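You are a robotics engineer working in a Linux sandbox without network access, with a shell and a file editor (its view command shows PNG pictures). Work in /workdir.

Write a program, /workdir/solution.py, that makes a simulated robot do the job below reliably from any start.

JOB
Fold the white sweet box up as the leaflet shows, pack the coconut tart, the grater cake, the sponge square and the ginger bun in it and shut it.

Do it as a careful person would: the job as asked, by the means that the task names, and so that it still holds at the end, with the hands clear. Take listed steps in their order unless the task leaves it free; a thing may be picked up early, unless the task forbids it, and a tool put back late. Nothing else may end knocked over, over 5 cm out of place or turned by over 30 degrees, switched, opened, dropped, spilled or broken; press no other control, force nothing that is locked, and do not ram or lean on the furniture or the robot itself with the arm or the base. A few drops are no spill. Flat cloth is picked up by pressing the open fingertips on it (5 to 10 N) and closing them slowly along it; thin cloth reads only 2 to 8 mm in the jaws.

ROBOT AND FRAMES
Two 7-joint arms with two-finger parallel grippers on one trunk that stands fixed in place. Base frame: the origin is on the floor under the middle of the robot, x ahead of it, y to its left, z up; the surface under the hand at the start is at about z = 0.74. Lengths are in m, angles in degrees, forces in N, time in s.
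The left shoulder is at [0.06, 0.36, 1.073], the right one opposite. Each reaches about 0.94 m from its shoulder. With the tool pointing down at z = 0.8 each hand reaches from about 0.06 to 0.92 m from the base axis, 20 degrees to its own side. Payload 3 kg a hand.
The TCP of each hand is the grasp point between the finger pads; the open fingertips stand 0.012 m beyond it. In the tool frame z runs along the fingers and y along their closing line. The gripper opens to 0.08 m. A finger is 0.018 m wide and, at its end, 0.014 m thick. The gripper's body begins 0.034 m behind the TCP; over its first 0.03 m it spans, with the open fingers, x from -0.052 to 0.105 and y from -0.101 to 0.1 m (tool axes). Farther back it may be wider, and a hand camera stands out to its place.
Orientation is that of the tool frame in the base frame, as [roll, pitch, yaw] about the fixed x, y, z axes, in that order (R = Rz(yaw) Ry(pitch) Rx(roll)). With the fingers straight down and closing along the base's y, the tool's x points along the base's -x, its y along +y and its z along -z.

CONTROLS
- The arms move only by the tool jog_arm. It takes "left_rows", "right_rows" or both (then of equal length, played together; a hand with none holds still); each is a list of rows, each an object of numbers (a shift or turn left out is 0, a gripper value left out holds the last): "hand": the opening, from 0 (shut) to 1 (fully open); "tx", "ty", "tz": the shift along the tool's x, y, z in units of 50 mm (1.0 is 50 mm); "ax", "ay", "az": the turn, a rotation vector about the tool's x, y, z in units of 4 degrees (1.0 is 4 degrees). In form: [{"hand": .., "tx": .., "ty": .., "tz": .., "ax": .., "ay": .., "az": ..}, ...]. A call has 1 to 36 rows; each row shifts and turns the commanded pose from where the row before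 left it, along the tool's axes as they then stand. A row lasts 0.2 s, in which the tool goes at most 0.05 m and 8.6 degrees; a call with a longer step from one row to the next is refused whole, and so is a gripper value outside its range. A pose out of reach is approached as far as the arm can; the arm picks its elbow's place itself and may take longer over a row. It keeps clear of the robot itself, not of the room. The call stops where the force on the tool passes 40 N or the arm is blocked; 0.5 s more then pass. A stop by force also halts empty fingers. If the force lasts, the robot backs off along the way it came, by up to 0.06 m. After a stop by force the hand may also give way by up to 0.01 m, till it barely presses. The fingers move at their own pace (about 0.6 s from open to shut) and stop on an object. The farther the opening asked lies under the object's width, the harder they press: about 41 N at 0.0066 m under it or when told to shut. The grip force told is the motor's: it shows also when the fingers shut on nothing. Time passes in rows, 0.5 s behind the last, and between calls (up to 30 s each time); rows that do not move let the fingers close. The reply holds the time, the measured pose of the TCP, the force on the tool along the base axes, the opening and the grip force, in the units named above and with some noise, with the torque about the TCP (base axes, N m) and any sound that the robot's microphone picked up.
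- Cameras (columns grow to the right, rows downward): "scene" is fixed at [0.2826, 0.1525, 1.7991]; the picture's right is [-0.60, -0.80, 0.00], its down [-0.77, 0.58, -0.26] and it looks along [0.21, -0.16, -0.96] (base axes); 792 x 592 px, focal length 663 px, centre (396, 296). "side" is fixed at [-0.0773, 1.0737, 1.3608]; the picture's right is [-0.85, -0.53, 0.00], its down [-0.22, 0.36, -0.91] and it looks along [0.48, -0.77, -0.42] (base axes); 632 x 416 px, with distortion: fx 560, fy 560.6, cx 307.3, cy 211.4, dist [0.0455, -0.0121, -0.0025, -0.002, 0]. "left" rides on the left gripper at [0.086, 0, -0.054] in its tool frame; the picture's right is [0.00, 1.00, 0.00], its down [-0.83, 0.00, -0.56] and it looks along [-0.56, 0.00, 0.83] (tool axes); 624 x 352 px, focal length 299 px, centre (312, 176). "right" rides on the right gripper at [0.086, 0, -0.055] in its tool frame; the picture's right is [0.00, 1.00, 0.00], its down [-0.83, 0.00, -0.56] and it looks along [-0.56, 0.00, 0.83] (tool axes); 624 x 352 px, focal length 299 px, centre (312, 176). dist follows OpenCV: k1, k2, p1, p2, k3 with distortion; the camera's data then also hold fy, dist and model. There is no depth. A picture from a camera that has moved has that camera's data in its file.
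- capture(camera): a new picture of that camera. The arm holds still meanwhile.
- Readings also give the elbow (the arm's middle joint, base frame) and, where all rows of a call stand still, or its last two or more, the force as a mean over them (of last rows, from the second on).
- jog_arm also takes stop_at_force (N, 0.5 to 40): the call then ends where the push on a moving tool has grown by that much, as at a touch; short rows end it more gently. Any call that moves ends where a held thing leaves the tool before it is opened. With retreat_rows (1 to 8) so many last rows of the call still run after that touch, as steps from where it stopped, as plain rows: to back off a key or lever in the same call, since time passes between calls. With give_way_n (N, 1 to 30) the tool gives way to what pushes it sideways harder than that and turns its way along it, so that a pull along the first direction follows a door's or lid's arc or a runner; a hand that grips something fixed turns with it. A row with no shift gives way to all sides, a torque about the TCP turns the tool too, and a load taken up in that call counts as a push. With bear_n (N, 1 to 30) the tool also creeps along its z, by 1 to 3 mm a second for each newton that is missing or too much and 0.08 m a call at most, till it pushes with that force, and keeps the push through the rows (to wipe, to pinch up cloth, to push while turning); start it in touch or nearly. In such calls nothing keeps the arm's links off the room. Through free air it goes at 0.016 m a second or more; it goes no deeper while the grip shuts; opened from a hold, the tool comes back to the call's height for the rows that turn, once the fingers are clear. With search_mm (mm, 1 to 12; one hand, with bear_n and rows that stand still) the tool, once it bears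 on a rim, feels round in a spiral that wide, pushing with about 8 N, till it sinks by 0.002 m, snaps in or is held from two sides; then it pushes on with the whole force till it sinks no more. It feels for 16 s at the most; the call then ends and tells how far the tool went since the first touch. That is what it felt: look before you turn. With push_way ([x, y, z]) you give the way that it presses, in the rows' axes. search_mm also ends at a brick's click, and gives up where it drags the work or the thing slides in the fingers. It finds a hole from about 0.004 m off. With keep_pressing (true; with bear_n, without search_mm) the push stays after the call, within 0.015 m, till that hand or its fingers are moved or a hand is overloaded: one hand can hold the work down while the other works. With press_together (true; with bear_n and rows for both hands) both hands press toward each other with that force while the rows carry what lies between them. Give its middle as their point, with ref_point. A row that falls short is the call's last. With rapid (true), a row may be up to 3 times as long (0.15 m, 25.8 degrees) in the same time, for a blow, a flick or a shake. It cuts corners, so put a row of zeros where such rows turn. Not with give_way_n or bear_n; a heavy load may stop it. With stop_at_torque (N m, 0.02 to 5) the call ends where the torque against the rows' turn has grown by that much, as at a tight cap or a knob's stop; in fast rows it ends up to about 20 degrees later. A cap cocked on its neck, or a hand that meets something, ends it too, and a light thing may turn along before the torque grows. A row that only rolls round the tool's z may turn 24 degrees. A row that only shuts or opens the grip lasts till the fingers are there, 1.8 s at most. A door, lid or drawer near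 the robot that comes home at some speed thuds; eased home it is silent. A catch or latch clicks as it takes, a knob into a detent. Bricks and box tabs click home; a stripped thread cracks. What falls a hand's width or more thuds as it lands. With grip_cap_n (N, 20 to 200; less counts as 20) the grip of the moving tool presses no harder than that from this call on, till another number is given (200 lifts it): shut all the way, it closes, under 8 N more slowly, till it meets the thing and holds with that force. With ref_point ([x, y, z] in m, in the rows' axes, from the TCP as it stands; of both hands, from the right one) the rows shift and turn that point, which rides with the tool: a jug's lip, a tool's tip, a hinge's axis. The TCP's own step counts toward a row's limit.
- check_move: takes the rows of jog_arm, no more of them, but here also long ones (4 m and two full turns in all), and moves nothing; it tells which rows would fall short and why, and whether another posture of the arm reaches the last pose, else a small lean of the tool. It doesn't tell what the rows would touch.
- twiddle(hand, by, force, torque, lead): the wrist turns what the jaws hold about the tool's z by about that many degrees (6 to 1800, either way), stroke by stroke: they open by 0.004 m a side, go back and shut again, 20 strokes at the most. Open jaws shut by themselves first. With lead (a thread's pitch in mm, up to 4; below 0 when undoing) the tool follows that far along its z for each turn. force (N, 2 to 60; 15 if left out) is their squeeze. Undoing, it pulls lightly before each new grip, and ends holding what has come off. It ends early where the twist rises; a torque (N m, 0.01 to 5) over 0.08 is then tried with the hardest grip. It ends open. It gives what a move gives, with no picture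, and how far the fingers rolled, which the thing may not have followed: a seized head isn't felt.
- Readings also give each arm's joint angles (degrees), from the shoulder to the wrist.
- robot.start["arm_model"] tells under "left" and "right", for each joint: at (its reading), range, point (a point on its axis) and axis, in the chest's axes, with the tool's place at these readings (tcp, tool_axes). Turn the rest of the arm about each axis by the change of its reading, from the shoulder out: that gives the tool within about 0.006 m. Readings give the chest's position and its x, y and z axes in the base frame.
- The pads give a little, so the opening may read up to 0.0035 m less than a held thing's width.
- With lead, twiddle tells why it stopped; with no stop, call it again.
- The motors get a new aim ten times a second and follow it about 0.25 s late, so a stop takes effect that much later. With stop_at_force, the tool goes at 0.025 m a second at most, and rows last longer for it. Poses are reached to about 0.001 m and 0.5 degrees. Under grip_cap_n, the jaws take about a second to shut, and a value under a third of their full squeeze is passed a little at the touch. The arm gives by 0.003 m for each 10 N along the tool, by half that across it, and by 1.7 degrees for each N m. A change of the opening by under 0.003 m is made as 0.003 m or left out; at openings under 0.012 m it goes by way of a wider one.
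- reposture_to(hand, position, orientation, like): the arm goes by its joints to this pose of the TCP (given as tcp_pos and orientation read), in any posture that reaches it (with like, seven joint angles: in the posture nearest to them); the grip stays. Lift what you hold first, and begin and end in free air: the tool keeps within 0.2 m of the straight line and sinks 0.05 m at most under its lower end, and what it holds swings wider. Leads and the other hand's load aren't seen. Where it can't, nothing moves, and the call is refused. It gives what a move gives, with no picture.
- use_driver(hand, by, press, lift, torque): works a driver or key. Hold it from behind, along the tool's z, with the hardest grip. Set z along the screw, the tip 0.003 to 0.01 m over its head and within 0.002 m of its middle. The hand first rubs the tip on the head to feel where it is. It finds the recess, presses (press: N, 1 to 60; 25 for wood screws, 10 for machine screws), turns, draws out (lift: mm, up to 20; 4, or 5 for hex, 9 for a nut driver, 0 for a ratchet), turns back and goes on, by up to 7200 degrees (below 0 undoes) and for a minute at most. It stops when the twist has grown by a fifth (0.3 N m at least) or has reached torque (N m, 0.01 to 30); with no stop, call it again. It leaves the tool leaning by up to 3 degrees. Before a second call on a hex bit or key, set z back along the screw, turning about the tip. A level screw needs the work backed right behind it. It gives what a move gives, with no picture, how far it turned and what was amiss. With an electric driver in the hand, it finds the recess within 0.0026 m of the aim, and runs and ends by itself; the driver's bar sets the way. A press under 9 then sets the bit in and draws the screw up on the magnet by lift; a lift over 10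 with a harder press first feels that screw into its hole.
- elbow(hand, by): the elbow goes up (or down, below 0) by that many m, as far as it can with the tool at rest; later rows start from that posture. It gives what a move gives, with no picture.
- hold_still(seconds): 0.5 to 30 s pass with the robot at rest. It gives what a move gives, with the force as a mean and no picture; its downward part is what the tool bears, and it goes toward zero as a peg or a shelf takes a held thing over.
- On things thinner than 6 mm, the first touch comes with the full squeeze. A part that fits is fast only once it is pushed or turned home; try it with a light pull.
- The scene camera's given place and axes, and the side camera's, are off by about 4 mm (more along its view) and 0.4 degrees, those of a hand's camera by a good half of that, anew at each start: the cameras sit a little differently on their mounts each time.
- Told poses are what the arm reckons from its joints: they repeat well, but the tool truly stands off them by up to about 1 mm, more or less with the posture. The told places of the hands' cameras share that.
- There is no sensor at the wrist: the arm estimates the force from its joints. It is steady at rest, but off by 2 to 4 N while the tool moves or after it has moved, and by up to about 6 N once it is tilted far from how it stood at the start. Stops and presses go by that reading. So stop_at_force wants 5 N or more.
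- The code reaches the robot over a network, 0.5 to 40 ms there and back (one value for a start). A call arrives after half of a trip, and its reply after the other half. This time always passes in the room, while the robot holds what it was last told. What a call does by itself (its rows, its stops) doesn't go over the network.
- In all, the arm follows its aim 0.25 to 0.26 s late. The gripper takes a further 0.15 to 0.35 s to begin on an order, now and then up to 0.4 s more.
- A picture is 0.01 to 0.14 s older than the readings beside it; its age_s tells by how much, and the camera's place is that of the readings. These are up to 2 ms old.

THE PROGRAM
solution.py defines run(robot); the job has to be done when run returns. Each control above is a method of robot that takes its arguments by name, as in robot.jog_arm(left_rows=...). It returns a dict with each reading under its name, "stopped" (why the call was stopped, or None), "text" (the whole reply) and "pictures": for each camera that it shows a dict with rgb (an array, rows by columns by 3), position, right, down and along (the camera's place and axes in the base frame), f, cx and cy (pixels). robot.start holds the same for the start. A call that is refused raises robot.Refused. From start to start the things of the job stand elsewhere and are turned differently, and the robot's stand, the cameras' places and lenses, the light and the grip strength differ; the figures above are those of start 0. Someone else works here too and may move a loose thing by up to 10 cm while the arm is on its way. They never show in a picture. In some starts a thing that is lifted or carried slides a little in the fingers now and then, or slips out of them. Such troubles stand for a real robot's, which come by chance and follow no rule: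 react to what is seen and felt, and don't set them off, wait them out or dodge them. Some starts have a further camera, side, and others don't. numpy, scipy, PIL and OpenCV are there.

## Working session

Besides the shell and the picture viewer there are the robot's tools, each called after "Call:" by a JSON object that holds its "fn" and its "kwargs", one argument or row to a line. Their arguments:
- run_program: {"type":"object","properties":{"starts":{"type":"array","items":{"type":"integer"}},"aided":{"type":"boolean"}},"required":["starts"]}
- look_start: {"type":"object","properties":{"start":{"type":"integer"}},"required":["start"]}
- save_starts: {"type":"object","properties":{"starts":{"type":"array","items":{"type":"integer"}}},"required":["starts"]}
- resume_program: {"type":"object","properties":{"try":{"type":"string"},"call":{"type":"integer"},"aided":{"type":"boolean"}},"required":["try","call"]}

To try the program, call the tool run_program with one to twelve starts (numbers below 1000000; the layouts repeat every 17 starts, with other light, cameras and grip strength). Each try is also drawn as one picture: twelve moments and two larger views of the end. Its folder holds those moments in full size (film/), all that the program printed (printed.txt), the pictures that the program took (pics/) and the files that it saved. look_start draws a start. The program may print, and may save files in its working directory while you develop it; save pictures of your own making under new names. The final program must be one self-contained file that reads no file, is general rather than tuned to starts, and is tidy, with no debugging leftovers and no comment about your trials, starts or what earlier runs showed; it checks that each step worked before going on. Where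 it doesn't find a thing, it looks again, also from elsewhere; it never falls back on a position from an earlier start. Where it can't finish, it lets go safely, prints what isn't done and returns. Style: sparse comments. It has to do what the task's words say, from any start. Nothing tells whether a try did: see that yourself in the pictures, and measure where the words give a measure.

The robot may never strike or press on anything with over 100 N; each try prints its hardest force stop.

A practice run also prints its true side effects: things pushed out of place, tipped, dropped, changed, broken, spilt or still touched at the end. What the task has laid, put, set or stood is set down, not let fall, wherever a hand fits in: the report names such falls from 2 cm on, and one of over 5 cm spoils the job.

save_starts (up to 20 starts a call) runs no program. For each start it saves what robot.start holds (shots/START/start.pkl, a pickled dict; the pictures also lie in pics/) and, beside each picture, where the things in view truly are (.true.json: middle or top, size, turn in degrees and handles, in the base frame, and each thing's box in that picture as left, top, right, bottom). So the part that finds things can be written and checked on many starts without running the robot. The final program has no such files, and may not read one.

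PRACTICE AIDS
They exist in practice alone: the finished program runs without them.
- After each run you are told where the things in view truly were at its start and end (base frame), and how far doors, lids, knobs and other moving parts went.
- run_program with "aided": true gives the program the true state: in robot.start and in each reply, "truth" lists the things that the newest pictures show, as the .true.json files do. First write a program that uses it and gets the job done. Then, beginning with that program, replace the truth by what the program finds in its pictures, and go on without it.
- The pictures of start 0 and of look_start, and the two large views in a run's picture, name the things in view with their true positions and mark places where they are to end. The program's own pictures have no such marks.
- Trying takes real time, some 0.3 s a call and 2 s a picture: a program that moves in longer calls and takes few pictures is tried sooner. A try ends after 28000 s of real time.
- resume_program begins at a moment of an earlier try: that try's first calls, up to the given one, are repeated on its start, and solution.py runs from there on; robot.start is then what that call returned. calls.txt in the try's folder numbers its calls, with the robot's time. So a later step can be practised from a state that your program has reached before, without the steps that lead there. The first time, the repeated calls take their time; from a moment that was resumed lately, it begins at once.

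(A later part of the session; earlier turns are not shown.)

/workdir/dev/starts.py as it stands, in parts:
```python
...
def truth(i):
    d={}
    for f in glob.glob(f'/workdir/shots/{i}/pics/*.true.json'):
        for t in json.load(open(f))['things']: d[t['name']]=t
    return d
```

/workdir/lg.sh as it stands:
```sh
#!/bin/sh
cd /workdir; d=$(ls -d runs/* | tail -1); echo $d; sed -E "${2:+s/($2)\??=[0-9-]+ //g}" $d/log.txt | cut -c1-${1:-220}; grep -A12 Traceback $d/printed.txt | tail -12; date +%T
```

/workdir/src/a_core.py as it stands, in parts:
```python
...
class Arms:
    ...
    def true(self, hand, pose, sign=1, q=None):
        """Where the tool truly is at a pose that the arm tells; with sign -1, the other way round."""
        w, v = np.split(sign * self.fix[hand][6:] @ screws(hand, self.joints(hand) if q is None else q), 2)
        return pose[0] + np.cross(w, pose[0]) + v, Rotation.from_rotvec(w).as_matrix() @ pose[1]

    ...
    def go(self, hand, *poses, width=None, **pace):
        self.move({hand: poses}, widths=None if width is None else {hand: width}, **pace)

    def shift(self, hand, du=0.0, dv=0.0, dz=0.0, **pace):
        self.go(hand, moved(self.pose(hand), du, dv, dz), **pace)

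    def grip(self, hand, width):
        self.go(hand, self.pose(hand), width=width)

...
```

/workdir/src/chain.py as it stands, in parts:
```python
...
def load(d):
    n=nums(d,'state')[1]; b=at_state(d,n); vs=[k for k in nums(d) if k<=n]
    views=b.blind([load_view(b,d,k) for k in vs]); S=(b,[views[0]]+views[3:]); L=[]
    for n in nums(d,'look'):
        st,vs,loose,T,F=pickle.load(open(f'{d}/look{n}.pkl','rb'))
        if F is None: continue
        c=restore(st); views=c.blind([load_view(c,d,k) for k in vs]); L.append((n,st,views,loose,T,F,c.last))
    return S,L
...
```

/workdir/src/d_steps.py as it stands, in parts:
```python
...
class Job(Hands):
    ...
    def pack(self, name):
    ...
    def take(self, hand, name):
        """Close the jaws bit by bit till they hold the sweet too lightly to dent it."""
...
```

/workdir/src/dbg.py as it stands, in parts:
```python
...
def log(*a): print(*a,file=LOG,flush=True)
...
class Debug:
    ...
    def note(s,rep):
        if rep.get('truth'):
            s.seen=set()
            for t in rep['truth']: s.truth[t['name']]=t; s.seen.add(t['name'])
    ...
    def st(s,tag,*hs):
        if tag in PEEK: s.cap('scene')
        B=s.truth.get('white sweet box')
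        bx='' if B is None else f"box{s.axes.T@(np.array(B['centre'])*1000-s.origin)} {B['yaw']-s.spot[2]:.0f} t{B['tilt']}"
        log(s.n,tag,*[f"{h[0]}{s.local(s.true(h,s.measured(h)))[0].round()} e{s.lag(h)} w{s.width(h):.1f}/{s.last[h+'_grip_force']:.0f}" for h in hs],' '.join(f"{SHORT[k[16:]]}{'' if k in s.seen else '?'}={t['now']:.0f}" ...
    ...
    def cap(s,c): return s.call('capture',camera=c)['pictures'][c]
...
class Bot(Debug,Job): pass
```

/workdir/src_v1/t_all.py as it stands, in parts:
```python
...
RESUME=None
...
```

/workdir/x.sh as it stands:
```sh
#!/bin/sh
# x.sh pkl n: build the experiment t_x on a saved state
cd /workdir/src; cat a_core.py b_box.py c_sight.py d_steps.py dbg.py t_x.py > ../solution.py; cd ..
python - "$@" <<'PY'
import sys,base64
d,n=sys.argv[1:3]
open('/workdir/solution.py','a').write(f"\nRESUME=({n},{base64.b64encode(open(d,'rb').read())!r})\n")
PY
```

```bash
cd /workdir; F='s/ (RS|LS|RB|LB|RF|LF|FW|WT|IW|BW|LID|FL|RW|LW)\??=[0-9-]+//g'; sed -n '/== pack ginger/,$p' runs/109_start1/log.txt | head -32 | sed -E "$F" | cut -c1-170; echo; for d in runs/109_start*; do echo "## $d"; grep -E "== pack|take|keep|left the tool" $d/log.txt | awk '/== pack/{p=1} p' | sed -E 's/^[0-9]+ //; s/jog_arm TEXT.*/STOP/; s/([0-9]\.[0-9])[0-9]+/\1/g; s/ t=.*//' | tr '\n' ';' | sed 's/== pack/\n/g; s/take //g; s/keep /k/g'; echo; done
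```

```text
667 == pack ginger bun t=987
667 plan r (-8, 0, 45) room 56
  find ginger bun [ 644.  -251.   -46.2] 1.0 0.96 0.01
670 sweet ('ginger bun', array([  96.8, -390.9,   12. ]), array([0., 0.]), -18, 0.762, 0)
  find ginger bun [ 628.5 -246.5  -61. ] 1.0 0.93 0.45
  find ginger bun [530. 162. -60.] 1.0 0.67 0.0
  find ginger bun [ 644.  -251.   -56.2] 1.0 0.96 0.02
676 plan r (-8, 0, 45) room 56
  find ginger bun [ 644.  -251.   -71.2] 1.0 0.96 0.02
679 sweet ('ginger bun', array([  96.8, -390.9,   12. ]), array([0., 0.]), -18, 0.762, 0)
  find ginger bun [ 630.  -246.5  -41.2] 1.0 0.93 0.48
  find ginger bun [530. 162. -60.] 1.0 0.67 0.0
  find ginger bun [ 644.  -251.   -77.5] 1.0 0.96 0.02
685 plan r (-8, 0, 45) room 56
  find ginger bun [ 644.  -251.   -62.5] 1.0 0.96 0.02
688 sweet ('ginger bun', array([  96.8, -390.9,   12. ]), array([0., 0.]), -18, 0.762, 0)
  find ginger bun [ 628. -246.  -50.] 1.0 0.93 0.47
  find ginger bun [530. 162. -60.] 1.0 0.67 0.0
  find ginger bun [ 643.5 -251.   -62.5] 1.0 0.96 0.01
694 plan r (-8, 0, 45) room 56
  find ginger bun [ 643.5 -251.   -62.5] 1.0 0.96 0.01
697 sweet ('ginger bun', array([  96.3, -390.8,   12. ]), array([-0.5,  0. ]), -18, 0.762, 0)
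  find ginger bun [ 627.5 -245.5  -51.8] 1.0 0.92 0.45
  find ginger bun [525. 166. -70.] 1.0 0.67 0.0
  find ginger bun [ 644.  -251.   -63.8] 1.0 0.96 0.02
703 plan r (-8, 0, 45) room 56
  find ginger bun [ 643.5 -251.   -62.5] 1.0 0.96 0.01
706 sweet ('ginger bun', array([  96.3, -390.8,   12. ]), array([-0.5,  0. ]), -18, 0.762, 0)
  find ginger bun [ 627.5 -246.   -37.5] 1.0 0.92 0.45
  find ginger bun [523.  164.  -67.5] 1.0 0.67 0.0
  find ginger bun [ 644.  -251.   -57.5] 1.0 0.96 0.02
712 plan r (-8, 0, 45) room 56

## runs/109_start1

 coconut tart;54 54.3 0.0;STOP;47 47.4 1.0;k47.4 0.9;k47.4 1.0;k47.4 1.1;
 grater cake;50 50.4 0.0;44.2 44.4 0.0;40.7 40.5 0.7;k40.5 0.9;k41.4 3.6;k41.4 3.6;
 sponge square;51 51.3 0.0;45.4 45.3 0.0;42 42.0 4.0;k42.0 4.2;k42.0 3.9;k41.7 3.1;
 ginger bun;
 ginger bun;
 ginger bun;
## runs/109_start12

 coconut tart;54 54.3 0.0;STOP;47 47.5 1.5;k47.5 1.8;k47.5 1.4;k47.3 1.2;
 grater cake;50 49.6 0.1;44.2 44.5 0.0;40.7 41.4 2.0;k41.0 1.3;k41.6 2.9;k41.8 3.6;
 sponge square;51 50.7 0.0;45.4 45.1 4.2;k45.1 4.0;k45.4 4.1;k45.4 4.0;
 ginger bun;54 54.1 0.0;47.5 47.7 0.9;k47.7 1.3;STOP;k47.7 1.2;k47.7 0.8;
## runs/109_start13

 coconut tart;54 54.1 0.0;STOP;47 45.6 2.4;k45.6 2.7;k45.6 2.8;k45.6 2.6;
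 grater cake;50 49.6 0.0;44.2 43.2 1.2;k43.2 1.0;k43.3 1.5;k43.1 1.0;
 sponge square;51 51.3 0.0;45.4 45.9 2.1;k45.9 2.4;k45.9 2.0;k45.8 1.9;
 ginger bun;54 53.8 0.1;STOP;47.5 46.5 1.8;k46.5 1.7;k46.5 2.3;k46.5 2.1;
## runs/109_start14

 coconut tart;54 54.4 0.0;47 47.9 1.4;k47.9 1.5;k47.9 1.5;k47.7 1.0;
 grater cake;50 49.8 0.0;44.2 45.4 3.6;k45.6 3.8;k45.4 3.6;k45.4 3.6;
 sponge square;51 51.0 0.0;45.4 45.6 1.1;k45.6 1.0;k46.8 3.6;k46.8 4.1;
 ginger bun;54 53.6 0.0;47.5 48.0 1.4;k48.0 1.2;k48.0 0.9;k48.0 1.2;
## runs/109_start15

 coconut tart;54 54.3 0.0;STOP;47 46.1 1.7;k46.1 2.0;k46.1 2.1;k46.1 1.7;
 grater cake;50 50.1 0.0;44.2 43.5 3.1;k43.5 2.8;k43.5 3.7;k43.5 3.5;
 sponge square;51 50.7 0.0;45.4 44.4 3.4;k44.6 3.8;k45.0 4.4;k44.4 2.5;
 ginger bun;54 53.6 0.0;47.5 46.8 1.5;k46.8 1.5;STOP;k46.8 1.6;k46.8 1.3;
## runs/109_start16

 coconut tart;54 54.1 0.0;STOP;47 47.0 1.6;k47.0 1.7;k47.0 1.8;k47.0 1.8;
 grater cake;50 50.0 0.0;44.2 44.1 0.0;40.7 39.9 3.2;k39.6 3.5;k39.6 3.6;k39.6 3.5;
 sponge square;51 50.6 0.0;45.4 45.6 0.0;42 42.4 3.4;k42.4 3.6;k42.4 3.3;k42.6 4.3;STOP;STOP;
 ginger bun;54 54.1 0.0;47.5 47.5 1.1;k47.5 1.1;STOP;k47.5 1.2;k47.5 1.5;
## runs/109_start4

 coconut tart;54 54.1 0.0;STOP;47 45.8 2.2;k45.8 2.4;k45.8 2.3;k45.8 2.4;
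 grater cake;50 50.2 0.1;44.2 44.4 0.0;40.7 40.9 2.0;k41.2 2.0;k40.9 1.8;k41.5 3.4;
 sponge square;51 50.5 0.0;45.4 45.5 0.1;42 42.3 2.3;k42.3 1.8;k42.3 2.5;k42.3 2.2;
 ginger bun;54 54.5 0.0;47.5 47.8 1.3;k47.8 1.5;k47.8 1.3;k47.8 1.3;
## runs/109_start6

 coconut tart;54 54.1 0.0;47 47.5 1.5;k47.5 1.5;k47.5 1.5;k47.5 1.4;
 grater cake;50 50.2 0.0;44.2 44.9 2.7;k44.9 2.8;k44.9 3.2;k45.1 3.9;
 sponge square;51 50.8 0.0;STOP;45.4 44.9 1.5;k44.9 1.7;k44.9 1.0;k44.9 1.5;
 ginger bun;54 54.5 0.0;47.5 47.9 1.4;k47.9 1.5;k47.9 1.3;k47.9 1.5;
## runs/109_start7

 coconut tart;54 54.3 0.0;STOP;47 46.1 2.3;k46.1 2.2;k46.1 2.3;k46.1 2.1;
 grater cake;50 50.1 0.0;44.2 44.1 0.0;40.7 39.6 3.6;k39.6 3.8;k39.8 4.3;k39.6 3.5;
 sponge square;51 50.7 0.0;45.4 44.5 3.6;k44.6 3.0;k44.6 4.3;
 sponge square;51 51.3 0.0;45.4 46.0 2.3;k46.0 2.6;k45.8 1.5;k45.8 1.7;
 ginger bun;54 53.6 0.0;STOP;47.5 47.5 0.7;k47.5 0.9;k47.5 0.9;k47.5 1.0;
```

```bash
cd /workdir; F='s/ (RS|LS|RB|LB|RF|LF|FW|WT|IW|BW|LID|FL|RW|LW)\??=[0-9-]+//g'; sed -n '/== pack coconut/,/== fold_lid_in/p' runs/109_start16/log.txt | grep -v "  find" | sed -E "$F" | cut -c1-170; cat runs/109_start16/printed.txt | tail -3 | cut -c1-300; python - <<'E'
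import json,glob
f=glob.glob('/workdir/shots/0/pics/*scene*.true.json')+glob.glob('/workdir/shots/0/*scene*.true.json')
T=json.load(open(f[0]))
for t in (T if isinstance(T,list) else T.get('things',T)):
    if 'tart' in str(t) or 'bun' in str(t): print(t)
E
```

```text
451 == pack coconut tart t=650
451 plan r (-8, 0, 45) room 56
454 sweet ('coconut tart', array([  78.8, -420.7,   12. ]), array([-2.,  0.]), 14, 0.762, 0)
456 sweet ('coconut tart', array([  77.3, -420.5,   12. ]), array([-3.5,  0. ]), 14, 0.762, 0)
462 take 54 54.199999999999996 0.06666666666666667
463 jog_arm TEXT [] STOP stopped in row 1 (right hand): the held thing left the tool; the commanded pose is now the measured one
468 take 47 47.0 1.6666666666666667
471 keep 47.0 1.7333333333333334
475 keep 47.0 1.8666666666666665
478 look rs d0 sh0.97 [592. 119.   8.] err[-1.4 -0.9  0.1](81)(98) 0.4s
481 keep 47.0 1.8
483 placed r[34. 36. 21.] e[-0.1  0.2  0.1] w46.8/2 box[1.5 0.7 1. ] -0 t0
486 sweet ('coconut tart', array([34.1, 37. ,  3. ]), array([-0.8, -0.4]), -40, 0.753, 0)
486 == pack grater cake t=692
486 plan r (-22, 0, 135) room 56
489 sweet ('grater cake', array([ 111.1, -343.4,   12. ]), array([-1.5,  2. ]), 1, 0.762, 0)
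491 sweet ('grater cake', array([ 109.1, -343.1,   12. ]), array([-3.5,  2. ]), 0, 0.762, 0)
497 take 50 50.0 0.06666666666666667
502 take 44.2 44.1 0.03333333333333333
507 take 40.7 39.9 3.2999999999999994
510 keep 39.699999999999996 3.5666666666666664
514 keep 39.699999999999996 3.633333333333333
517 look rs d1 sh0.98 [591. 119.   8.] err[-1.7 -0.9  0.3](81)(98) 0.4s
520 keep 39.699999999999996 3.5
522 placed r[-34.  36.  22.] e[-0.2  0.2  1.9] w39.7/3 box[1.8 0.7 1. ] -0 t0
525 sweet ('grater cake', array([-34.8,  37.1,   3. ]), array([1.4, 0.7]), 1, 0.753, 0)
525 == pack sponge square t=736
525 plan r (-28, 0, 135) room 56
528 sweet ('sponge square', array([ 143.3, -269.4,   12. ]), array([0.5, 0.5]), -1, 0.762, 0)
530 sweet ('sponge square', array([ 143.3, -269.4,   12. ]), array([0.5, 0.5]), 0, 0.762, 0)
536 take 51 50.6 0.06666666666666667
541 take 45.4 45.6 0.06666666666666667
546 take 42 42.4 3.4333333333333336
549 keep 42.4 3.6
553 keep 42.4 3.3666666666666667
556 look rs d1 sh0.97 [592. 120.   8.] err[-1.2 -0.1 -0. ](81)(98) 0.4s
559 keep 42.6 4.366666666666666
561 jog_arm TEXT [] STOP stopped in row 3 (right hand): the held thing left the tool; the commanded pose is now the measured one
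562 jog_arm TEXT [] STOP stopped in row 1 (right hand): the held thing left the tool; the commanded pose is now the measured one
563 placed r[ 34. -32.  21.] e[0.1 0.2 0.6] w42.0/1 box[ 1.2 -0.1  1. ] 0 t0
566 sweet ('sponge square', array([ 32.9, -32.9,   3. ]), array([-0.1, -1.1]), 3, 0.753, 0)
566 == pack ginger bun t=784
566 plan r (-8, 0, 45) room 37
570 sweet ('ginger bun', array([ 175.6, -193.6,   12. ]), array([0.5, 0.5]), 14, 0.762, 0)
572 sweet ('ginger bun', array([ 176.1, -193.7,   12. ]), array([1. , 0.5]), 14, 0.762, 0)
578 take 54 54.199999999999996 0.03333333333333333
583 take 47.5 47.5 1.1666666666666667
586 keep 47.5 1.1333333333333335
587 jog_arm TEXT [] STOP stopped in row 1 (right hand): the held thing left the tool; the commanded pose is now the measured one
591 keep 47.5 1.2333333333333334
594 look rs d1 sh0.98 [593. 120.   8.] err[-0.3 -0.2  0.2](81)(98) 0.4s
597 keep 47.5 1.5333333333333334
599 placed r[-33. -32.  21.] e[ 0.8 -0.   0.1] w47.5/2 box[0.3 0.2 1. ] -0 t0
602 sweet ('ginger bun', array([-35.3, -33.8,   3. ]), array([-1.4, -0.7]), -40, 0.753, 0)
602 == fold_lid_in t=823
Done.
{'name': 'coconut tart', 'centre': [0.629, -0.336, 0.762], 'size': [0.052, 0.052, 0.02], 'yaw': 9.0, 'tilt': 0, 'foot_top_z': [0.752, 0.772], 'box': [479, 119, 510, 150]}
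{'name': 'ginger bun', 'centre': [0.591, -0.093, 0.762], 'size': [0.052, 0.052, 0.02], 'yaw': 9.0, 'tilt': 0, 'foot_top_z': [0.752, 0.772], 'box': [381, 216, 412, 247]}
```

```bash
cd /workdir; cat > /tmp/cr.py <<'E'
import sys,pickle,cv2,numpy as np
d=sys.argv[1]; ims=[]
for n in sys.argv[2:]:
    last,cam,pic=pickle.load(open(f'{d}/v{n}.pkl','rb')); im=cv2.imdecode(pic['rgb'],1)[...,::-1]; im=cv2.resize(im,(624,352)); cv2.putText(im,n,(5,20),0,.7,(0,255,0),2); ims.append(im)
while len(ims)%2: ims.append(ims[0]*0)
cv2.imwrite('/tmp/m.png',np.vstack([np.hstack(ims[i:i+2]) for i in range(0,len(ims),2)]))
E
cp /tmp/cr.py src/cr.py; python src/cr.py runs/109_start16 456 486 525 602; sed -n '456,469p' runs/109_start16/calls.txt
```

```text
456 659.2 s capture
457 660.5 s jog_arm
458 661.5 s jog_arm
459 662.7 s hold_still
460 663.7 s hold_still
461 664.7 s hold_still
462 665.7 s hold_still
463 666.7 s jog_arm
464 667.4 s jog_arm
465 668.7 s hold_still
466 669.7 s hold_still
467 670.7 s hold_still
468 671.7 s hold_still
469 672.8 s hold_still
```

View /tmp/m.png

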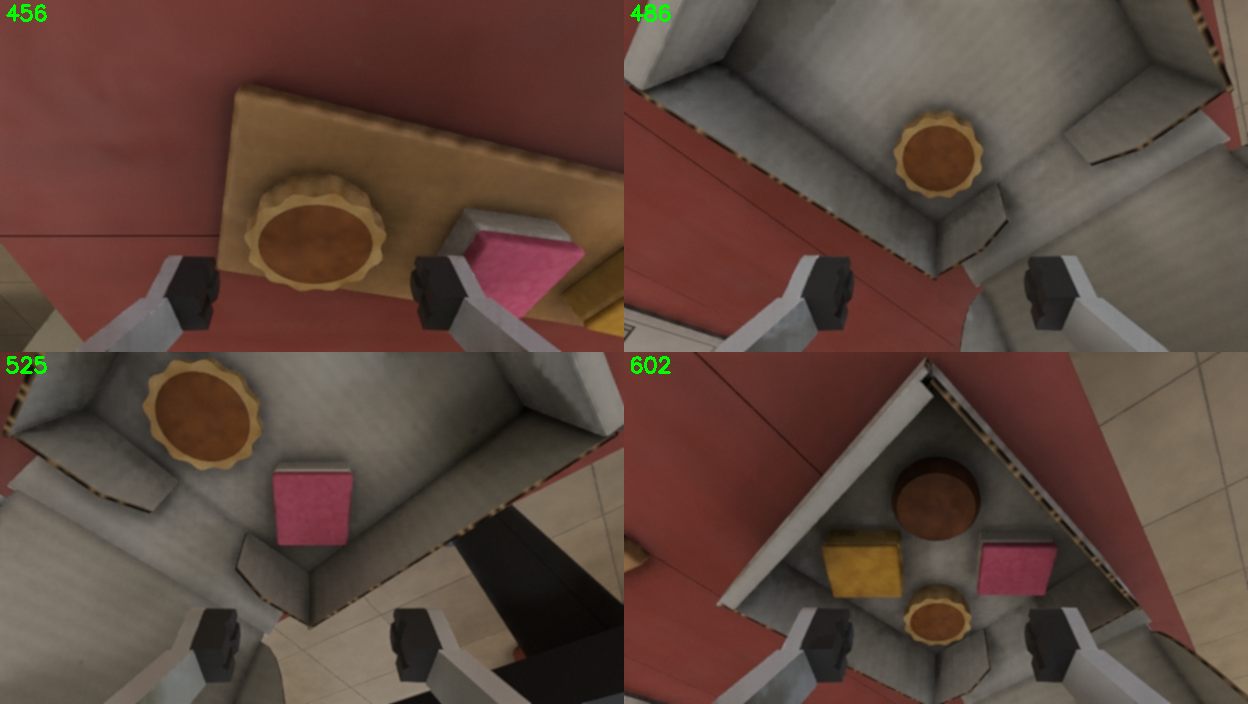

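```bash
cd /workdir; cat > src/t_x.py <<'E'
import base64
class Stop(Exception): pass
def run(robot):
    b=Bot(robot); b.note(robot.start)
    n,blob=RESUME; st,aim,*_=pickle.loads(base64.b64decode(blob)); b.n=n
    for k,v in st.items(): setattr(b,k,v)
    def transfer(hand,name,grasp,*a):
        b.go(hand,grasp,step=12); b.st('down',hand); log(b.truth[name])
        b.take(hand,name); log(b.truth[name]); b.grip(hand,62); b.shift(hand,dz=60); b.cap(hand); log(b.truth[name]); raise Stop
    b.transfer=transfer
    with suppress(Stop): b.pack('coconut tart')
E
./x.sh runs/109_start16/state451.pkl 451
```

```text
(no output)
```

Call:
{"fn": "resume_program", "kwargs": {
  "try": "109_start16",
  "call": 451,
  "aided": true
}}

```text
start 16: the program ran to its end; ended at 678 s after 23 calls; force stops 0; side effects: none; picture: runs/110_start16/film.png
truly, at the start (base frame, m): white sweet box middle [0.609, 0.234, 0.741], turned -19.0 degrees; coconut tart middle [0.732, -0.286, 0.762], turned -14.0 degrees; white sweet box inside top [0.61, 0.236, 0.743], turned -19.0 degrees; grater cake middle [0.752, -0.207, 0.762], turned -10.0 degrees; sponge square middle [0.772, -0.127, 0.762], turned -19.0 degrees; ginger bun middle [0.792, -0.048, 0.762], turned -14.0 degrees; white sweet box left front ear middle [0.472, 0.163, 0.741], turned to -0.0 degrees (shut 90.0, open 0.0); white sweet box front wall middle [0.572, 0.129, 0.741], turned to -0.0 degrees (shut 90.0, open 0.0); white sweet box wall top middle [0.563, 0.103, 0.741], turned to -0.0 degrees (shut 90.0, open 0.0); white sweet box left side middle [0.509, 0.269, 0.741], turned to 0.0 degrees (shut 90.0, open 0.0); white sweet box inner wall middle [0.554, 0.077, 0.741], turned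 to 0.0 degrees (shut 90.0, open 0.0); white sweet box right front ear middle [0.672, 0.093, 0.741], turned to -0.0 degrees (shut 90.0, open 0.0); white sweet box left back ear middle [0.545, 0.374, 0.741], turned to 0.0 degrees (shut 90.0, open 0.0); white sweet box right side middle [0.709, 0.199, 0.741], turned to 0.0 degrees (shut 90.0, open 0.0); white sweet box back wall middle [0.646, 0.339, 0.741], turned to -0.0 degrees (shut 90.0, open 0.0); white sweet box right back ear middle [0.746, 0.304, 0.741], turned to 0.0 degrees (shut 90.0, open 0.0)
truly, at the end (base frame, m): white sweet box middle [0.593, 0.12, 0.741], turned 8.0 degrees; coconut tart middle [0.732, -0.286, 0.762], turned -12.0 degrees; white sweet box inside top [0.593, 0.121, 0.743], turned 8.0 degrees; grater cake middle [0.752, -0.207, 0.762], turned -10.0 degrees; sponge square middle [0.772, -0.127, 0.762], turned -19.0 degrees; ginger bun middle [0.792, -0.048, 0.762], turned -14.0 degrees; cooling board middle [0.762, -0.167, 0.746], turned -14.0 degrees; white sweet box lid flap middle [0.568, 0.297, 0.925], turned to 100.0 degrees (shut 90.0, open 0.0); white sweet box right lid wing middle [0.657, 0.277, 0.858], turned to 61.1 degrees (shut 90.0, open 0.0); white sweet box lid middle [0.57, 0.278, 0.847], turned to 19.6 degrees (shut 90.0, open 0.0); white sweet box left lid wing middle [0.487, 0.253, 0.858], turned to 61.2 degrees (shut 90.0, open 0.0); white sweet box right back ear middle [0.635, 0.21, 0.767], turned to 88.3 degrees (shut 90.0, open 0.0); white sweet box back wall middle [0.578, 0.223, 0.758], turned to 42.8 degrees (shut 90.0, open 0.0); white sweet box right front ear middle [0.657, 0.044, 0.767], turned to 89.6 degrees (shut 90.0, open 0.0); white sweet box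 wall top middle [0.605, 0.037, 0.791], turned to 80.8 degrees (shut 90.0, open 0.0); white sweet box front wall middle [0.605, 0.034, 0.766], turned to 89.5 degrees (shut 90.0, open 0.0)
truly, parts that move: white sweet box left front ear turns from 90 (shut) to 0 (open) degrees: -0 at the start, -33.5 to 113.5 on the way, 89.6 at the end; white sweet box front wall turns from 90 (shut) to 0 (open) degrees: -0 at the start, -0.2 to 90.5 on the way, 89.5 at the end; white sweet box wall top turns from 90 (shut) to 0 (open) degrees: -0 at the start, -0.1 to 97.2 on the way, 80.8 at the end; white sweet box left side turns from 90 (shut) to 0 (open) degrees: 0 at the start, -0.1 to 149.9 on the way, 88.8 at the end; white sweet box inner wall turns from 90 (shut) to 0 (open) degrees: 0 at the start, 0 to 101.8 on the way, 98.2 at the end; white sweet box right front ear turns from 90 (shut) to 0 (open) degrees: -0 at the start, -25.4 to 115.5 on the way, 89.6 at the end; white sweet box left back ear turns from 90 (shut) to 0 (open) degrees: 0 at the start, -34 to 155 on the way, 88.4 at the end; white sweet box right side turns from 90 (shut) to 0 (open) degrees: 0 at the start, 0 to 147.2 on the way, 88.8 at the end
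```

```bash
cd /workdir; ./lg.sh 200 'LS|RS|RB|LB|RF|LF|FW|WT|IW|BW|LID|FL|RW|LW'
```

```text
runs/110_start16
451 plan r (-8, 0, 45) room 56
  find coconut tart [ 730.5 -286.   -65. ] 1.0 1.0 0.14
454 sweet ('coconut tart', array([  79.3, -420.8,   12. ]), array([-1.5,  0. ]), 14, 0.762, 0)
  find coconut tart [ 729. -286.  -51.] 0.96 1.0 0.25
456 sweet ('coconut tart', array([  77.8, -420.6,   12. ]), array([-3.,  0.]), 14, 0.762, 0)
457 down r[  80. -421.   29.] e[ 0.3  0.1 -0.2] w68.3/0 box[1.4 0.8 1. ] -0 t0
{'name': 'coconut tart', 'centre': [0.732, -0.286, 0.762], 'size': [0.052, 0.052, 0.02], 'yaw': -14.0, 'tilt': 0, 'foot_top_z': [0.752, 0.772]}
462 take 54 54.199999999999996 0.06666666666666667
463 jog_arm TEXT [] STOP stopped in row 1 (right hand): the held thing left the tool; the commanded pose is now the measured one
468 take 47 47.300000000000004 1.3333333333333333
471 keep 47.300000000000004 1.7
{'name': 'coconut tart', 'centre': [0.732, -0.286, 0.762], 'size': [0.052, 0.052, 0.02], 'yaw': -12.0, 'tilt': 0, 'foot_top_z': [0.752, 0.772]}
{'name': 'coconut tart', 'centre': [0.732, -0.286, 0.762], 'size': [0.052, 0.052, 0.02], 'yaw': -12.0, 'tilt': 0, 'foot_top_z': [0.752, 0.772]}
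14:27:39
```

```bash
cd /workdir; printf 'def run(robot):\n    pass\n' > solution.py
```

```text
(no output)
```

Call:
{"fn": "resume_program", "kwargs": {
  "try": "109_start16",
  "call": 471
}}

```text
start 16: the program ran to its end; ended at 675 s after 0 calls; force stops 0; side effects: sweet gizzada broken; sweet gizzada is still touched; picture: runs/111_start16/film.png
truly, at the start (base frame, m): white sweet box middle [0.609, 0.234, 0.741], turned -19.0 degrees; coconut tart middle [0.732, -0.286, 0.762], turned -14.0 degrees; white sweet box inside top [0.61, 0.236, 0.743], turned -19.0 degrees; grater cake middle [0.752, -0.207, 0.762], turned -10.0 degrees; sponge square middle [0.772, -0.127, 0.762], turned -19.0 degrees; ginger bun middle [0.792, -0.048, 0.762], turned -14.0 degrees; white sweet box left front ear middle [0.472, 0.163, 0.741], turned to -0.0 degrees (shut 90.0, open 0.0); white sweet box front wall middle [0.572, 0.129, 0.741], turned to -0.0 degrees (shut 90.0, open 0.0); white sweet box wall top middle [0.563, 0.103, 0.741], turned to -0.0 degrees (shut 90.0, open 0.0); white sweet box left side middle [0.509, 0.269, 0.741], turned to 0.0 degrees (shut 90.0, open 0.0); white sweet box inner wall middle [0.554, 0.077, 0.741], turned to 0.0 degrees (shut 90.0, open 0.0); white sweet box right front ear middle [0.672, 0.093, 0.741], turned to -0.0 degrees (shut 90.0, open 0.0); white sweet box left back ear middle [0.545, 0.374, 0.741], turned to 0.0 degrees (shut 90.0, open 0.0); white sweet box right side middle [0.709, 0.199, 0.741], turned to 0.0 degrees (shut 90.0, open 0.0); white sweet box back wall middle [0.646, 0.339, 0.741], turned to -0.0 degrees (shut 90.0, open 0.0); white sweet box right back ear middle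 [0.746, 0.304, 0.741], turned to 0.0 degrees (shut 90.0, open 0.0)
truly, at the end (base frame, m): white sweet box middle [0.593, 0.12, 0.741], turned 8.0 degrees; coconut tart middle [0.732, -0.286, 0.762], turned -14.0 degrees; white sweet box inside top [0.593, 0.121, 0.743], turned 8.0 degrees; grater cake middle [0.752, -0.207, 0.762], turned -10.0 degrees; sponge square middle [0.772, -0.127, 0.762], turned -19.0 degrees; ginger bun middle [0.792, -0.048, 0.762], turned -14.0 degrees; cooling board middle [0.762, -0.167, 0.746], turned -14.0 degrees; white sweet box lid flap middle [0.568, 0.297, 0.925], turned to 100.0 degrees (shut 90.0, open 0.0); white sweet box right lid wing middle [0.657, 0.277, 0.858], turned to 61.1 degrees (shut 90.0, open 0.0); white sweet box lid middle [0.57, 0.278, 0.847], turned to 19.6 degrees (shut 90.0, open 0.0); white sweet box left lid wing middle [0.487, 0.253, 0.858], turned to 61.2 degrees (shut 90.0, open 0.0); white sweet box right back ear middle [0.635, 0.21, 0.767], turned to 88.3 degrees (shut 90.0, open 0.0); white sweet box back wall middle [0.578, 0.223, 0.758], turned to 42.8 degrees (shut 90.0, open 0.0); white sweet box front wall middle [0.605, 0.034, 0.766], turned to 89.5 degrees (shut 90.0, open 0.0); white sweet box wall top middle [0.605, 0.037, 0.791], turned to 80.8 degrees (shut 90.0, open 0.0); white sweet box inner wall middle [0.604, 0.041, 0.767], turned to 98.2 degrees (shut 90.0, open 0.0)
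truly, parts that move: white sweet box left front ear turns from 90 (shut) to 0 (open) degrees: -0 at the start, -0 to -0 on the way, -0 at the end; white sweet box front wall turns from 90 (shut) to 0 (open) degrees: -0 at the start, -0 to 89.5 on the way, 89.5 at the end; white sweet box wall top turns from 90 (shut) to 0 (open) degrees: -0 at the start, -0 to 80.8 on the way, 80.8 at the end; white sweet box left side turns from 90 (shut) to 0 (open) degrees: 0 at the start, 0 to 88.8 on the way, 88.8 at the end; white sweet box inner wall turns from 90 (shut) to 0 (open) degrees: 0 at the start, 0 to 98.2 on the way, 98.2 at the end; white sweet box right front ear turns from 90 (shut) to 0 (open) degrees: -0 at the start, -0 to -0 on the way, -0 at the end; white sweet box left back ear turns from 90 (shut) to 0 (open) degrees: 0 at the start, 0 to 88.4 on the way, 88.4 at the end; white sweet box right side turns from 90 (shut) to 0 (open) degrees: 0 at the start, 0 to 88.8 on the way, 88.8 at the end
```

```bash
cd /workdir; cat > src/t_x.py <<'E'
import base64
class Stop(Exception): pass
def run(robot):
    b=Bot(robot); b.note(robot.start)
    n,blob=RESUME; st,aim,*_=pickle.loads(base64.b64decode(blob)); b.n=n
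    for k,v in st.items(): setattr(b,k,v)
    def raw(hand,w,**k):
        t=b.last['t']; r=robot.jog_arm(**{hand+'_rows':[{'hand':w/80}]},**k); s=f"{'S' if r['stopped'] else ''}{1000*r[hand+'_width']:.1f}/{r[hand+'_grip_force']:.1f}"
        r=robot.hold_still(seconds=0.5); b.last={**b.last,**r}
        return s+f">{1000*r[hand+'_width']:.1f}/{r[hand+'_grip_force']:.1f}({r['t']-t:.1f})"
    def transfer(hand,name,grasp,*a):
        b.go(hand,grasp,step=12)
        for pat,k in (((54,50.6,47.3),{}),((54,47),{}),((54,47),{'grip_cap_n':20}),((54,50.6,47.3),{'grip_cap_n':20})):
            log(pat,k)
            for i in range(6): log('   ',*[raw(hand,w,**k) for w in pat])
        b.grip(hand,62); b.shift(hand,dz=60); raise Stop
    b.transfer=transfer
    with suppress(Stop): b.pack('coconut tart')
E
./x.sh runs/109_start16/state451.pkl 451
```

```text
(no output)
```

Call:
{"fn": "resume_program", "kwargs": {
  "try": "109_start16",
  "call": 451
}}

```text
start 16: the program ran to its end; ended at 794 s after 128 calls; force stops 0; side effects: none; picture: runs/112_start16/film.png
truly, at the start (base frame, m): white sweet box middle [0.609, 0.234, 0.741], turned -19.0 degrees; coconut tart middle [0.732, -0.286, 0.762], turned -14.0 degrees; white sweet box inside top [0.61, 0.236, 0.743], turned -19.0 degrees; grater cake middle [0.752, -0.207, 0.762], turned -10.0 degrees; sponge square middle [0.772, -0.127, 0.762], turned -19.0 degrees; ginger bun middle [0.792, -0.048, 0.762], turned -14.0 degrees; white sweet box left front ear middle [0.472, 0.163, 0.741], turned to -0.0 degrees (shut 90.0, open 0.0); white sweet box front wall middle [0.572, 0.129, 0.741], turned to -0.0 degrees (shut 90.0, open 0.0); white sweet box wall top middle [0.563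, 0.103, 0.741], turned to -0.0 degrees (shut 90.0, open 0.0); white sweet box left side middle [0.509, 0.269, 0.741], turned to 0.0 degrees (shut 90.0, open 0.0); white sweet box inner wall middle [0.554, 0.077, 0.741], turned to 0.0 degrees (shut 90.0, open 0.0); white sweet box right front ear middle [0.672, 0.093, 0.741], turned to -0.0 degrees (shut 90.0, open 0.0); white sweet box left back ear middle [0.545, 0.374, 0.741], turned to 0.0 degrees (shut 90.0, open 0.0); white sweet box right side middle [0.709, 0.199, 0.741], turned to 0.0 degrees (shut 90.0, open 0.0); white sweet box back wall middle [0.646, 0.339, 0.741], turned to -0.0 degrees (shut 90.0, open 0.0); white sweet box right back ear middle [0.746, 0.304, 0.741], turned to 0.0 degrees (shut 90.0, open 0.0)
truly, at the end (base frame, m): white sweet box middle [0.593, 0.12, 0.741], turned 8.0 degrees; coconut tart middle [0.732, -0.286, 0.762], turned -11.0 degrees; white sweet box inside top [0.593, 0.121, 0.743], turned 8.0 degrees; grater cake middle [0.752, -0.207, 0.762], turned -10.0 degrees; sponge square middle [0.772, -0.127, 0.762], turned -19.0 degrees; ginger bun middle [0.792, -0.048, 0.762], turned -14.0 degrees; cooling board middle [0.762, -0.167, 0.746], turned -14.0 degrees; white sweet box lid flap middle [0.568, 0.297, 0.925], turned to 100.0 degrees (shut 90.0, open 0.0); white sweet box right lid wing middle [0.657, 0.277, 0.858], turned to 61.1 degrees (shut 90.0, open 0.0); white sweet box lid middle [0.57, 0.278, 0.847], turned to 19.6 degrees (shut 90.0, open 0.0); white sweet box left lid wing middle [0.487, 0.253, 0.858], turned to 61.2 degrees (shut 90.0, open 0.0); white sweet box right back ear middle [0.635, 0.21, 0.767], turned to 88.3 degrees (shut 90.0, open 0.0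); white sweet box back wall middle [0.578, 0.223, 0.758], turned to 42.8 degrees (shut 90.0, open 0.0); white sweet box wall top middle [0.605, 0.037, 0.791], turned to 80.8 degrees (shut 90.0, open 0.0); white sweet box front wall middle [0.605, 0.034, 0.766], turned to 89.5 degrees (shut 90.0, open 0.0); white sweet box inner wall middle [0.604, 0.041, 0.767], turned to 98.2 degrees (shut 90.0, open 0.0)
truly, parts that move: white sweet box left front ear turns from 90 (shut) to 0 (open) degrees: -0 at the start, -0 to -0 on the way, -0 at the end; white sweet box front wall turns from 90 (shut) to 0 (open) degrees: -0 at the start, -0 to 89.5 on the way, 89.5 at the end; white sweet box wall top turns from 90 (shut) to 0 (open) degrees: -0 at the start, -0 to 80.8 on the way, 80.8 at the end; white sweet box left side turns from 90 (shut) to 0 (open) degrees: 0 at the start, 0 to 88.8 on the way, 88.8 at the end; white sweet box inner wall turns from 90 (shut) to 0 (open) degrees: 0 at the start, 0 to 98.2 on the way, 98.2 at the end; white sweet box right front ear turns from 90 (shut) to 0 (open) degrees: -0 at the start, -0 to -0 on the way, -0 at the end; white sweet box left back ear turns from 90 (shut) to 0 (open) degrees: 0 at the start, 0 to 88.4 on the way, 88.4 at the end; white sweet box right side turns from 90 (shut) to 0 (open) degrees: 0 at the start, 0 to 88.8 on the way, 88.8 at the end
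```

```bash
cd /workdir; ./lg.sh 200 | tail -30
```

```text
456 sweet ('coconut tart', array([  77.7, -421.1,   12. ]))
(54, 50.6, 47.3) {}
    54.2/0.1>54.2/0.1(2.0) 50.4/1.3>50.6/1.6(2.3) 45.1/2.0>48.3/9.8(2.1)
    54.2/0.0>54.2/0.0(2.2) 48.7/1.7>51.7/0.1(2.2) S46.0/2.4>46.0/2.1(2.1)
    54.0/0.0>54.0/0.1(2.2) 48.5/1.2>51.4/0.0(2.2) S46.2/2.4>46.2/1.6(2.1)
    54.2/0.1>54.2/0.1(2.0) 48.5/1.9>51.7/0.2(2.2) S45.8/2.4>45.8/1.9(2.1)
    53.8/0.0>53.8/0.0(2.1) 51.0/1.4>51.0/1.5(2.3) 45.8/2.3>45.8/2.2(2.5)
    53.8/0.0>53.8/0.2(2.1) 51.0/1.8>51.0/1.2(2.3) 47.3/0.0>47.7/1.4(2.4)
(54, 47) {}
    53.6/0.0>53.6/0.1(2.2) 47.0/1.3>47.0/2.1(2.1)
    54.2/0.0>54.2/0.0(2.2) 45.8/2.5>45.8/2.4(2.4)
    53.8/0.1>53.8/0.1(1.9) 47.3/2.5>47.3/2.4(2.0)
    54.4/0.0>54.4/0.1(2.1) 45.8/3.4>45.6/2.2(2.4)
    53.6/0.0>53.6/0.1(2.1) 47.5/3.4>47.3/3.2(2.0)
    54.4/0.1>54.4/0.1(2.1) S46.0/3.4>46.0/3.4(2.1)
(54, 47) {'grip_cap_n': 20}
    54.0/0.1>54.0/0.1(1.9) 47.9/3.3>47.7/3.0(2.5)
    53.8/0.1>53.8/0.2(2.1) 47.5/3.3>47.5/3.3(2.0)
    53.6/0.0>53.6/0.1(2.1) 47.3/2.9>47.7/3.5(2.5)
    54.4/0.0>54.4/0.0(2.2) 47.5/2.5>47.5/2.7(2.6)
    54.6/0.0>54.6/0.1(2.4) 47.5/3.5>47.3/3.2(2.7)
    54.4/0.2>54.4/0.2(2.1) 46.2/4.2>46.0/3.4(2.5)
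(54, 50.6, 47.3) {'grip_cap_n': 20}
    54.2/0.0>54.2/0.1(1.9) 51.0/0.0>51.0/0.0(2.3) 47.9/3.0>47.9/2.9(2.2)
    53.8/0.1>53.8/0.1(2.2) 50.8/0.0>50.8/0.0(2.4) 47.7/3.0>47.7/3.4(2.3)
    53.6/0.2>53.6/0.2(1.9) 50.6/0.1>50.6/0.0(2.3) S46.2/3.0>46.0/1.6(2.0)
    54.0/0.0>54.0/0.0(1.9) 50.8/0.1>50.8/0.0(2.3) 47.7/3.2>47.5/2.7(2.2)
    54.4/0.1>54.4/0.0(2.2) 50.4/0.1>50.4/0.1(2.3) S46.0/3.3>46.0/3.3(2.1)
    54.0/0.0>54.0/0.0(2.1) 50.8/0.0>50.8/0.1(2.3) 47.7/2.9>47.7/3.1(2.3)
14:45:45
```

```bash
cd /workdir; cat > solution.py <<'E'
def run(robot):
    L=open('log.txt','w')
    def raw(w,rows=1,**k):
        r=robot.jog_arm(right_rows=[{'hand':w/80}]*rows,**k); a=1000*r['right_width']
        r=robot.hold_still(seconds=0.8); b=1000*r['right_width']
        return f"{a-w:+.1f}"+(f">{b-w:+.1f}" if abs(a-b)>.5 else '')
    for cap in (200,20):
      for d in (2,2.8,3.05,3.4,4.5,6.1,7,12,21):
        out=[]
        for i in range(10):
            raw(80,grip_cap_n=cap); p=raw(47+d); out.append(f'[{p}]'+raw(47))
        print(cap,d,*out,file=L,flush=True)
E
```

```text
(no output)
```

Call:
{"fn": "run_program", "kwargs": {
  "starts": [16],
  "aided": true
}}

```text
start 16: the program ran to its end; ended at 1457 s after 1080 calls; force stops 0; side effects: none; picture: runs/113_start16/film.png
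truly, at the start (base frame, m): white sweet box middle [0.609, 0.234, 0.741], turned -19.0 degrees; coconut tart middle [0.732, -0.286, 0.762], turned -14.0 degrees; white sweet box inside top [0.61, 0.236, 0.743], turned -19.0 degrees; grater cake middle [0.752, -0.207, 0.762], turned -10.0 degrees; sponge square middle [0.772, -0.127, 0.762], turned -19.0 degrees; ginger bun middle [0.792, -0.048, 0.762], turned -14.0 degrees; white sweet box left front ear middle [0.472, 0.163, 0.741], turned to -0.0 degrees (shut 90.0, open 0.0); white sweet box front wall middle [0.572, 0.129, 0.741], turned to -0.0 degrees (shut 90.0, open 0.0); white sweet box wall top middle [0.563, 0.103, 0.741], turned to -0.0 degrees (shut 90.0, open 0.0); white sweet box left side middle [0.509, 0.269, 0.741], turned to 0.0 degrees (shut 90.0, open 0.0); white sweet box inner wall middle [0.554, 0.077, 0.741], turned to 0.0 degrees (shut 90.0, open 0.0); white sweet box right front ear middle [0.672, 0.093, 0.741], turned to -0.0 degrees (shut 90.0, open 0.0); white sweet box left back ear middle [0.545, 0.374, 0.741], turned to 0.0 degrees (shut 90.0, open 0.0); white sweet box right side middle [0.709, 0.199, 0.741], turned to 0.0 degrees (shut 90.0, open 0.0); white sweet box back wall middle [0.646, 0.339, 0.741], turned to -0.0 degrees (shut 90.0, open 0.0); white sweet box right back ear middle [0.746, 0.304, 0.741], turned to 0.0 degrees (shut 90.0, open 0.0)
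truly, at the end (base frame, m): white sweet box middle [0.609, 0.234, 0.741], turned -19.0 degrees; coconut tart middle [0.732, -0.286, 0.762], turned -14.0 degrees; white sweet box inside top [0.61, 0.236, 0.743], turned -19.0 degrees; grater cake middle [0.752, -0.207, 0.762], turned -10.0 degrees; sponge square middle [0.772, -0.127, 0.762], turned -19.0 degrees; ginger bun middle [0.792, -0.048, 0.762], turned -14.0 degrees; white sweet box left front ear middle [0.472, 0.163, 0.741], turned to -0.0 degrees (shut 90.0, open 0.0); white sweet box front wall middle [0.572, 0.129, 0.741], turned to -0.0 degrees (shut 90.0, open 0.0); white sweet box wall top middle [0.563, 0.103, 0.741], turned to -0.0 degrees (shut 90.0, open 0.0); white sweet box left side middle [0.509, 0.269, 0.741], turned to 0.0 degrees (shut 90.0, open 0.0); white sweet box inner wall middle [0.554, 0.077, 0.741], turned to 0.0 degrees (shut 90.0, open 0.0); white sweet box right front ear middle [0.672, 0.093, 0.741], turned to -0.0 degrees (shut 90.0, open 0.0); white sweet box left back ear middle [0.545, 0.374, 0.741], turned to 0.0 degrees (shut 90.0, open 0.0); white sweet box right side middle [0.709, 0.199, 0.741], turned to 0.0 degrees (shut 90.0, open 0.0); white sweet box back wall middle [0.646, 0.339, 0.741], turned to -0.0 degrees (shut 90.0, open 0.0); white sweet box right back ear middle [0.746, 0.304, 0.741], turned to 0.0 degrees (shut 90.0, open 0.0)
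truly, parts that move: white sweet box left front ear turns from 90 (shut) to 0 (open) degrees: -0 at the start, -0 to -0 on the way, -0 at the end; white sweet box front wall turns from 90 (shut) to 0 (open) degrees: -0 at the start, -0 to -0 on the way, -0 at the end; white sweet box wall top turns from 90 (shut) to 0 (open) degrees: -0 at the start, -0 to -0 on the way, -0 at the end; white sweet box left side turns from 90 (shut) to 0 (open) degrees: 0 at the start, 0 to 0 on the way, 0 at the end; white sweet box inner wall turns from 90 (shut) to 0 (open) degrees: 0 at the start, 0 to 0 on the way, 0 at the end; white sweet box right front ear turns from 90 (shut) to 0 (open) degrees: -0 at the start, -0 to -0 on the way, -0 at the end; white sweet box left back ear turns from 90 (shut) to 0 (open) degrees: 0 at the start, 0 to 0 on the way, 0 at the end; white sweet box right side turns from 90 (shut) to 0 (open) degrees: 0 at the start, 0 to 0 on the way, 0 at the end
```

```bash
cd /workdir; ./lg.sh 260
```

```text
runs/113_start16
200 2 [-0.1]-1.0 [-0.1]-1.0 [-0.1]-1.0 [-0.1]-1.0 [-0.1]-1.0 [-0.1]-1.0 [-0.1]-1.0 [-0.1]-1.0 [-0.1]-1.0 [-0.1]-1.0
200 2.8 [+0.2]+0.0 [+0.2]+0.0 [+0.2]+0.0 [+0.2]+0.0 [+0.2]+0.0 [+0.2]+0.0 [+0.2]+0.0 [+0.2]+0.0 [+0.2]+0.0 [+0.2]+0.0
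200 3.05 [-0.0]+0.0 [-0.0]+0.0 [-0.0]+0.0 [-0.0]+0.0 [-0.0]+0.0 [-0.0]+0.0 [-0.0]+0.0 [-0.0]+0.0 [-0.0]+0.0 [-0.0]+0.0
200 3.4 [-0.4]+0.0 [-0.4]+0.0 [-0.4]+0.0 [-0.4]+0.0 [-0.4]+0.0 [-0.4]+0.0 [-0.4]+0.0 [-0.4]+0.0 [-0.4]+0.0 [-0.4]+0.0
200 4.5 [+0.6]+0.0 [+0.6]+0.0 [+0.6]+0.0 [+0.6]+0.0 [+0.6]+0.0 [+0.6]+0.0 [+0.6]+0.0 [+0.6]+0.0 [+0.6]+0.0 [+0.6]+0.0
200 6.1 [-0.2]+0.0 [-0.2]+0.0 [-0.2]+0.0 [-0.2]+0.0 [-0.2]+0.0 [-0.2]+0.0 [-0.2]+0.0 [-0.2]+0.0 [-0.2]+0.0 [-0.2]+0.0
200 7 [+0.0]+0.0 [+0.0]+0.0 [+0.0]+0.0 [+0.0]+0.0 [+0.0]+0.0 [+0.0]+0.0 [+0.0]+0.0 [+0.0]+0.0 [+0.0]+0.0 [+0.0]+0.0
200 12 [+0.0]+0.0 [+0.0]+0.0 [+0.0]+0.0 [+0.0]+0.0 [+0.0]+0.0 [+0.0]+0.0 [+0.0]+0.0 [+0.0]+0.0 [+0.0]+0.0 [+0.0]+0.0
200 21 [+0.0]+0.0 [+0.0]+0.0 [+0.0]+0.0 [+0.0]+0.0 [+0.0]+0.0 [+0.0]+0.0 [+0.0]+0.0 [+0.0]+0.0 [+0.0]+0.0 [+0.0]+0.0
20 2 [-0.1]-1.0 [-0.1]-1.0 [-0.1]-1.0 [-0.1]-1.0 [-0.1]-1.0 [-0.1]-1.0 [-0.1]-1.0 [-0.1]-1.0 [-0.1]-1.0 [-0.1]-1.0
20 2.8 [-0.9]-1.0 [-0.9]-1.0 [+2.3>-0.9]-1.0 [+0.0]-0.2 [+2.1>-0.9]-1.0 [+0.4]+0.0 [+2.3>-0.9]-1.0 [+2.3>-0.9]-1.0 [+0.0]-0.2 [-0.9]-1.0
20 3.05 [+1.9]-0.2 [+1.9>-1.1]-1.0 [-1.1]-1.0 [-1.1]-1.0 [+2.1>-1.1]-1.0 [-0.8]-0.8 [+2.1>-1.1]-1.0 [-1.0]-0.8 [-0.8]-0.8 [-0.8]-0.8
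20 3.4 [+1.7]+0.0 [+1.7]+0.0 [+1.7]+0.0 [+1.7]+0.0 [+1.7]+0.0 [+1.7]+0.0 [+1.7]+0.0 [-0.6]-0.2 [-0.6]-0.4 [+1.3]-0.4
20 4.5 [+0.2]-0.4 [+0.2]-0.4 [+0.2]-0.4 [+0.2]-0.4 [+0.2]-0.4 [+0.4]-0.2 [+0.4]-0.2 [+0.4]-0.2 [+0.4]-0.2 [+1.2]+1.7
20 6.1 [-0.4]+1.7 [-0.4]+1.7 [+0.0]-0.8 [+0.2]-0.8 [-0.2]-1.0 [-0.2]-1.0 [-0.2]-1.0 [-0.4]-1.2 [+0.0]+2.1>-0.8 [-0.2]-1.0
20 7 [+2.1>-1.1]-1.0 [-0.2]-0.2 [-1.1]-1.0 [+1.9>-1.1]-0.4 [+1.6]-0.4 [-1.3]+1.7 [-1.3]+1.7 [+1.9>-1.3]+1.7 [-1.1]+0.0 [-1.1]-1.0
20 12 [+0.0]+0.0 [+0.0]+0.0 [+0.0]+0.0 [+0.0]+0.0 [+0.0]+0.0 [+0.0]+0.0 [+1.3]+1.3 [+0.0]+0.3 [+0.0]+0.0 [+0.0]+0.0
20 21 [+0.0]-1.0 [+0.0]+0.0 [+0.0]+0.0 [+0.0]+0.0 [+0.0]+0.0 [+0.0]+0.0 [+0.0]+1.9>-1.0 [-0.2]+0.3 [+0.0]+0.0 [+0.0]+0.0
14:56:56
```

```bash
cd /workdir; printf 'def run(robot):\n    print(robot.start["text"][:900])\n' > solution.py; grep -h "^[0-9]* seize" runs/109_start16/log.txt | sed -E 's/ (RS|LS|RB|LB|RF|LF|FW|WT|IW|BW|LID|FL|RW|LW)\??=[0-9-]+//g' | cut -c1-80 | head -8
```

```text
103 seize l[102.  40.  45.] e[-0.1  0.2 -0.6] w2.1/42 box[-1.6  0.9  2. ] 0 t0
123 seize l[98. 22. 51.] e[-0.1 -0.5  0.7] w2.1/42 box[-0.   2.1  2. ] 0 t0
207 seize l[ 93. 133.  41.] e[-0.2 -0.2 -0.6] w2.1/42 box[-0.4  1.7  2. ] -0 t0
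222 seize l[-98. 132.  41.] e[-0.2  0.3  0.1] w2.1/42 box[0.4 1.2 2. ] -0 t0
246 seize r[  92. -125.   40.] e[ 0.5 -0.4  0.2] w2.5/42 box[0.3 1.1 2. ] 0 t0
261 seize r[ -95. -125.   39.] e[ 0.1 -0.6 -0.1] w2.5/42 box[0.7 1.6 2. ] -0 t0
339 seize r[ -0. -83.  40.] e[-0.3  0.4  0.1] w9.2/42 box[ 0.7 -0.8  2. ] 0 t0
347 seize l[  0. 284. 230.] e[ 0.2  0.1 -0.2] w2.1/42 box[  0.8 -13.2  73. ] 0 t
```

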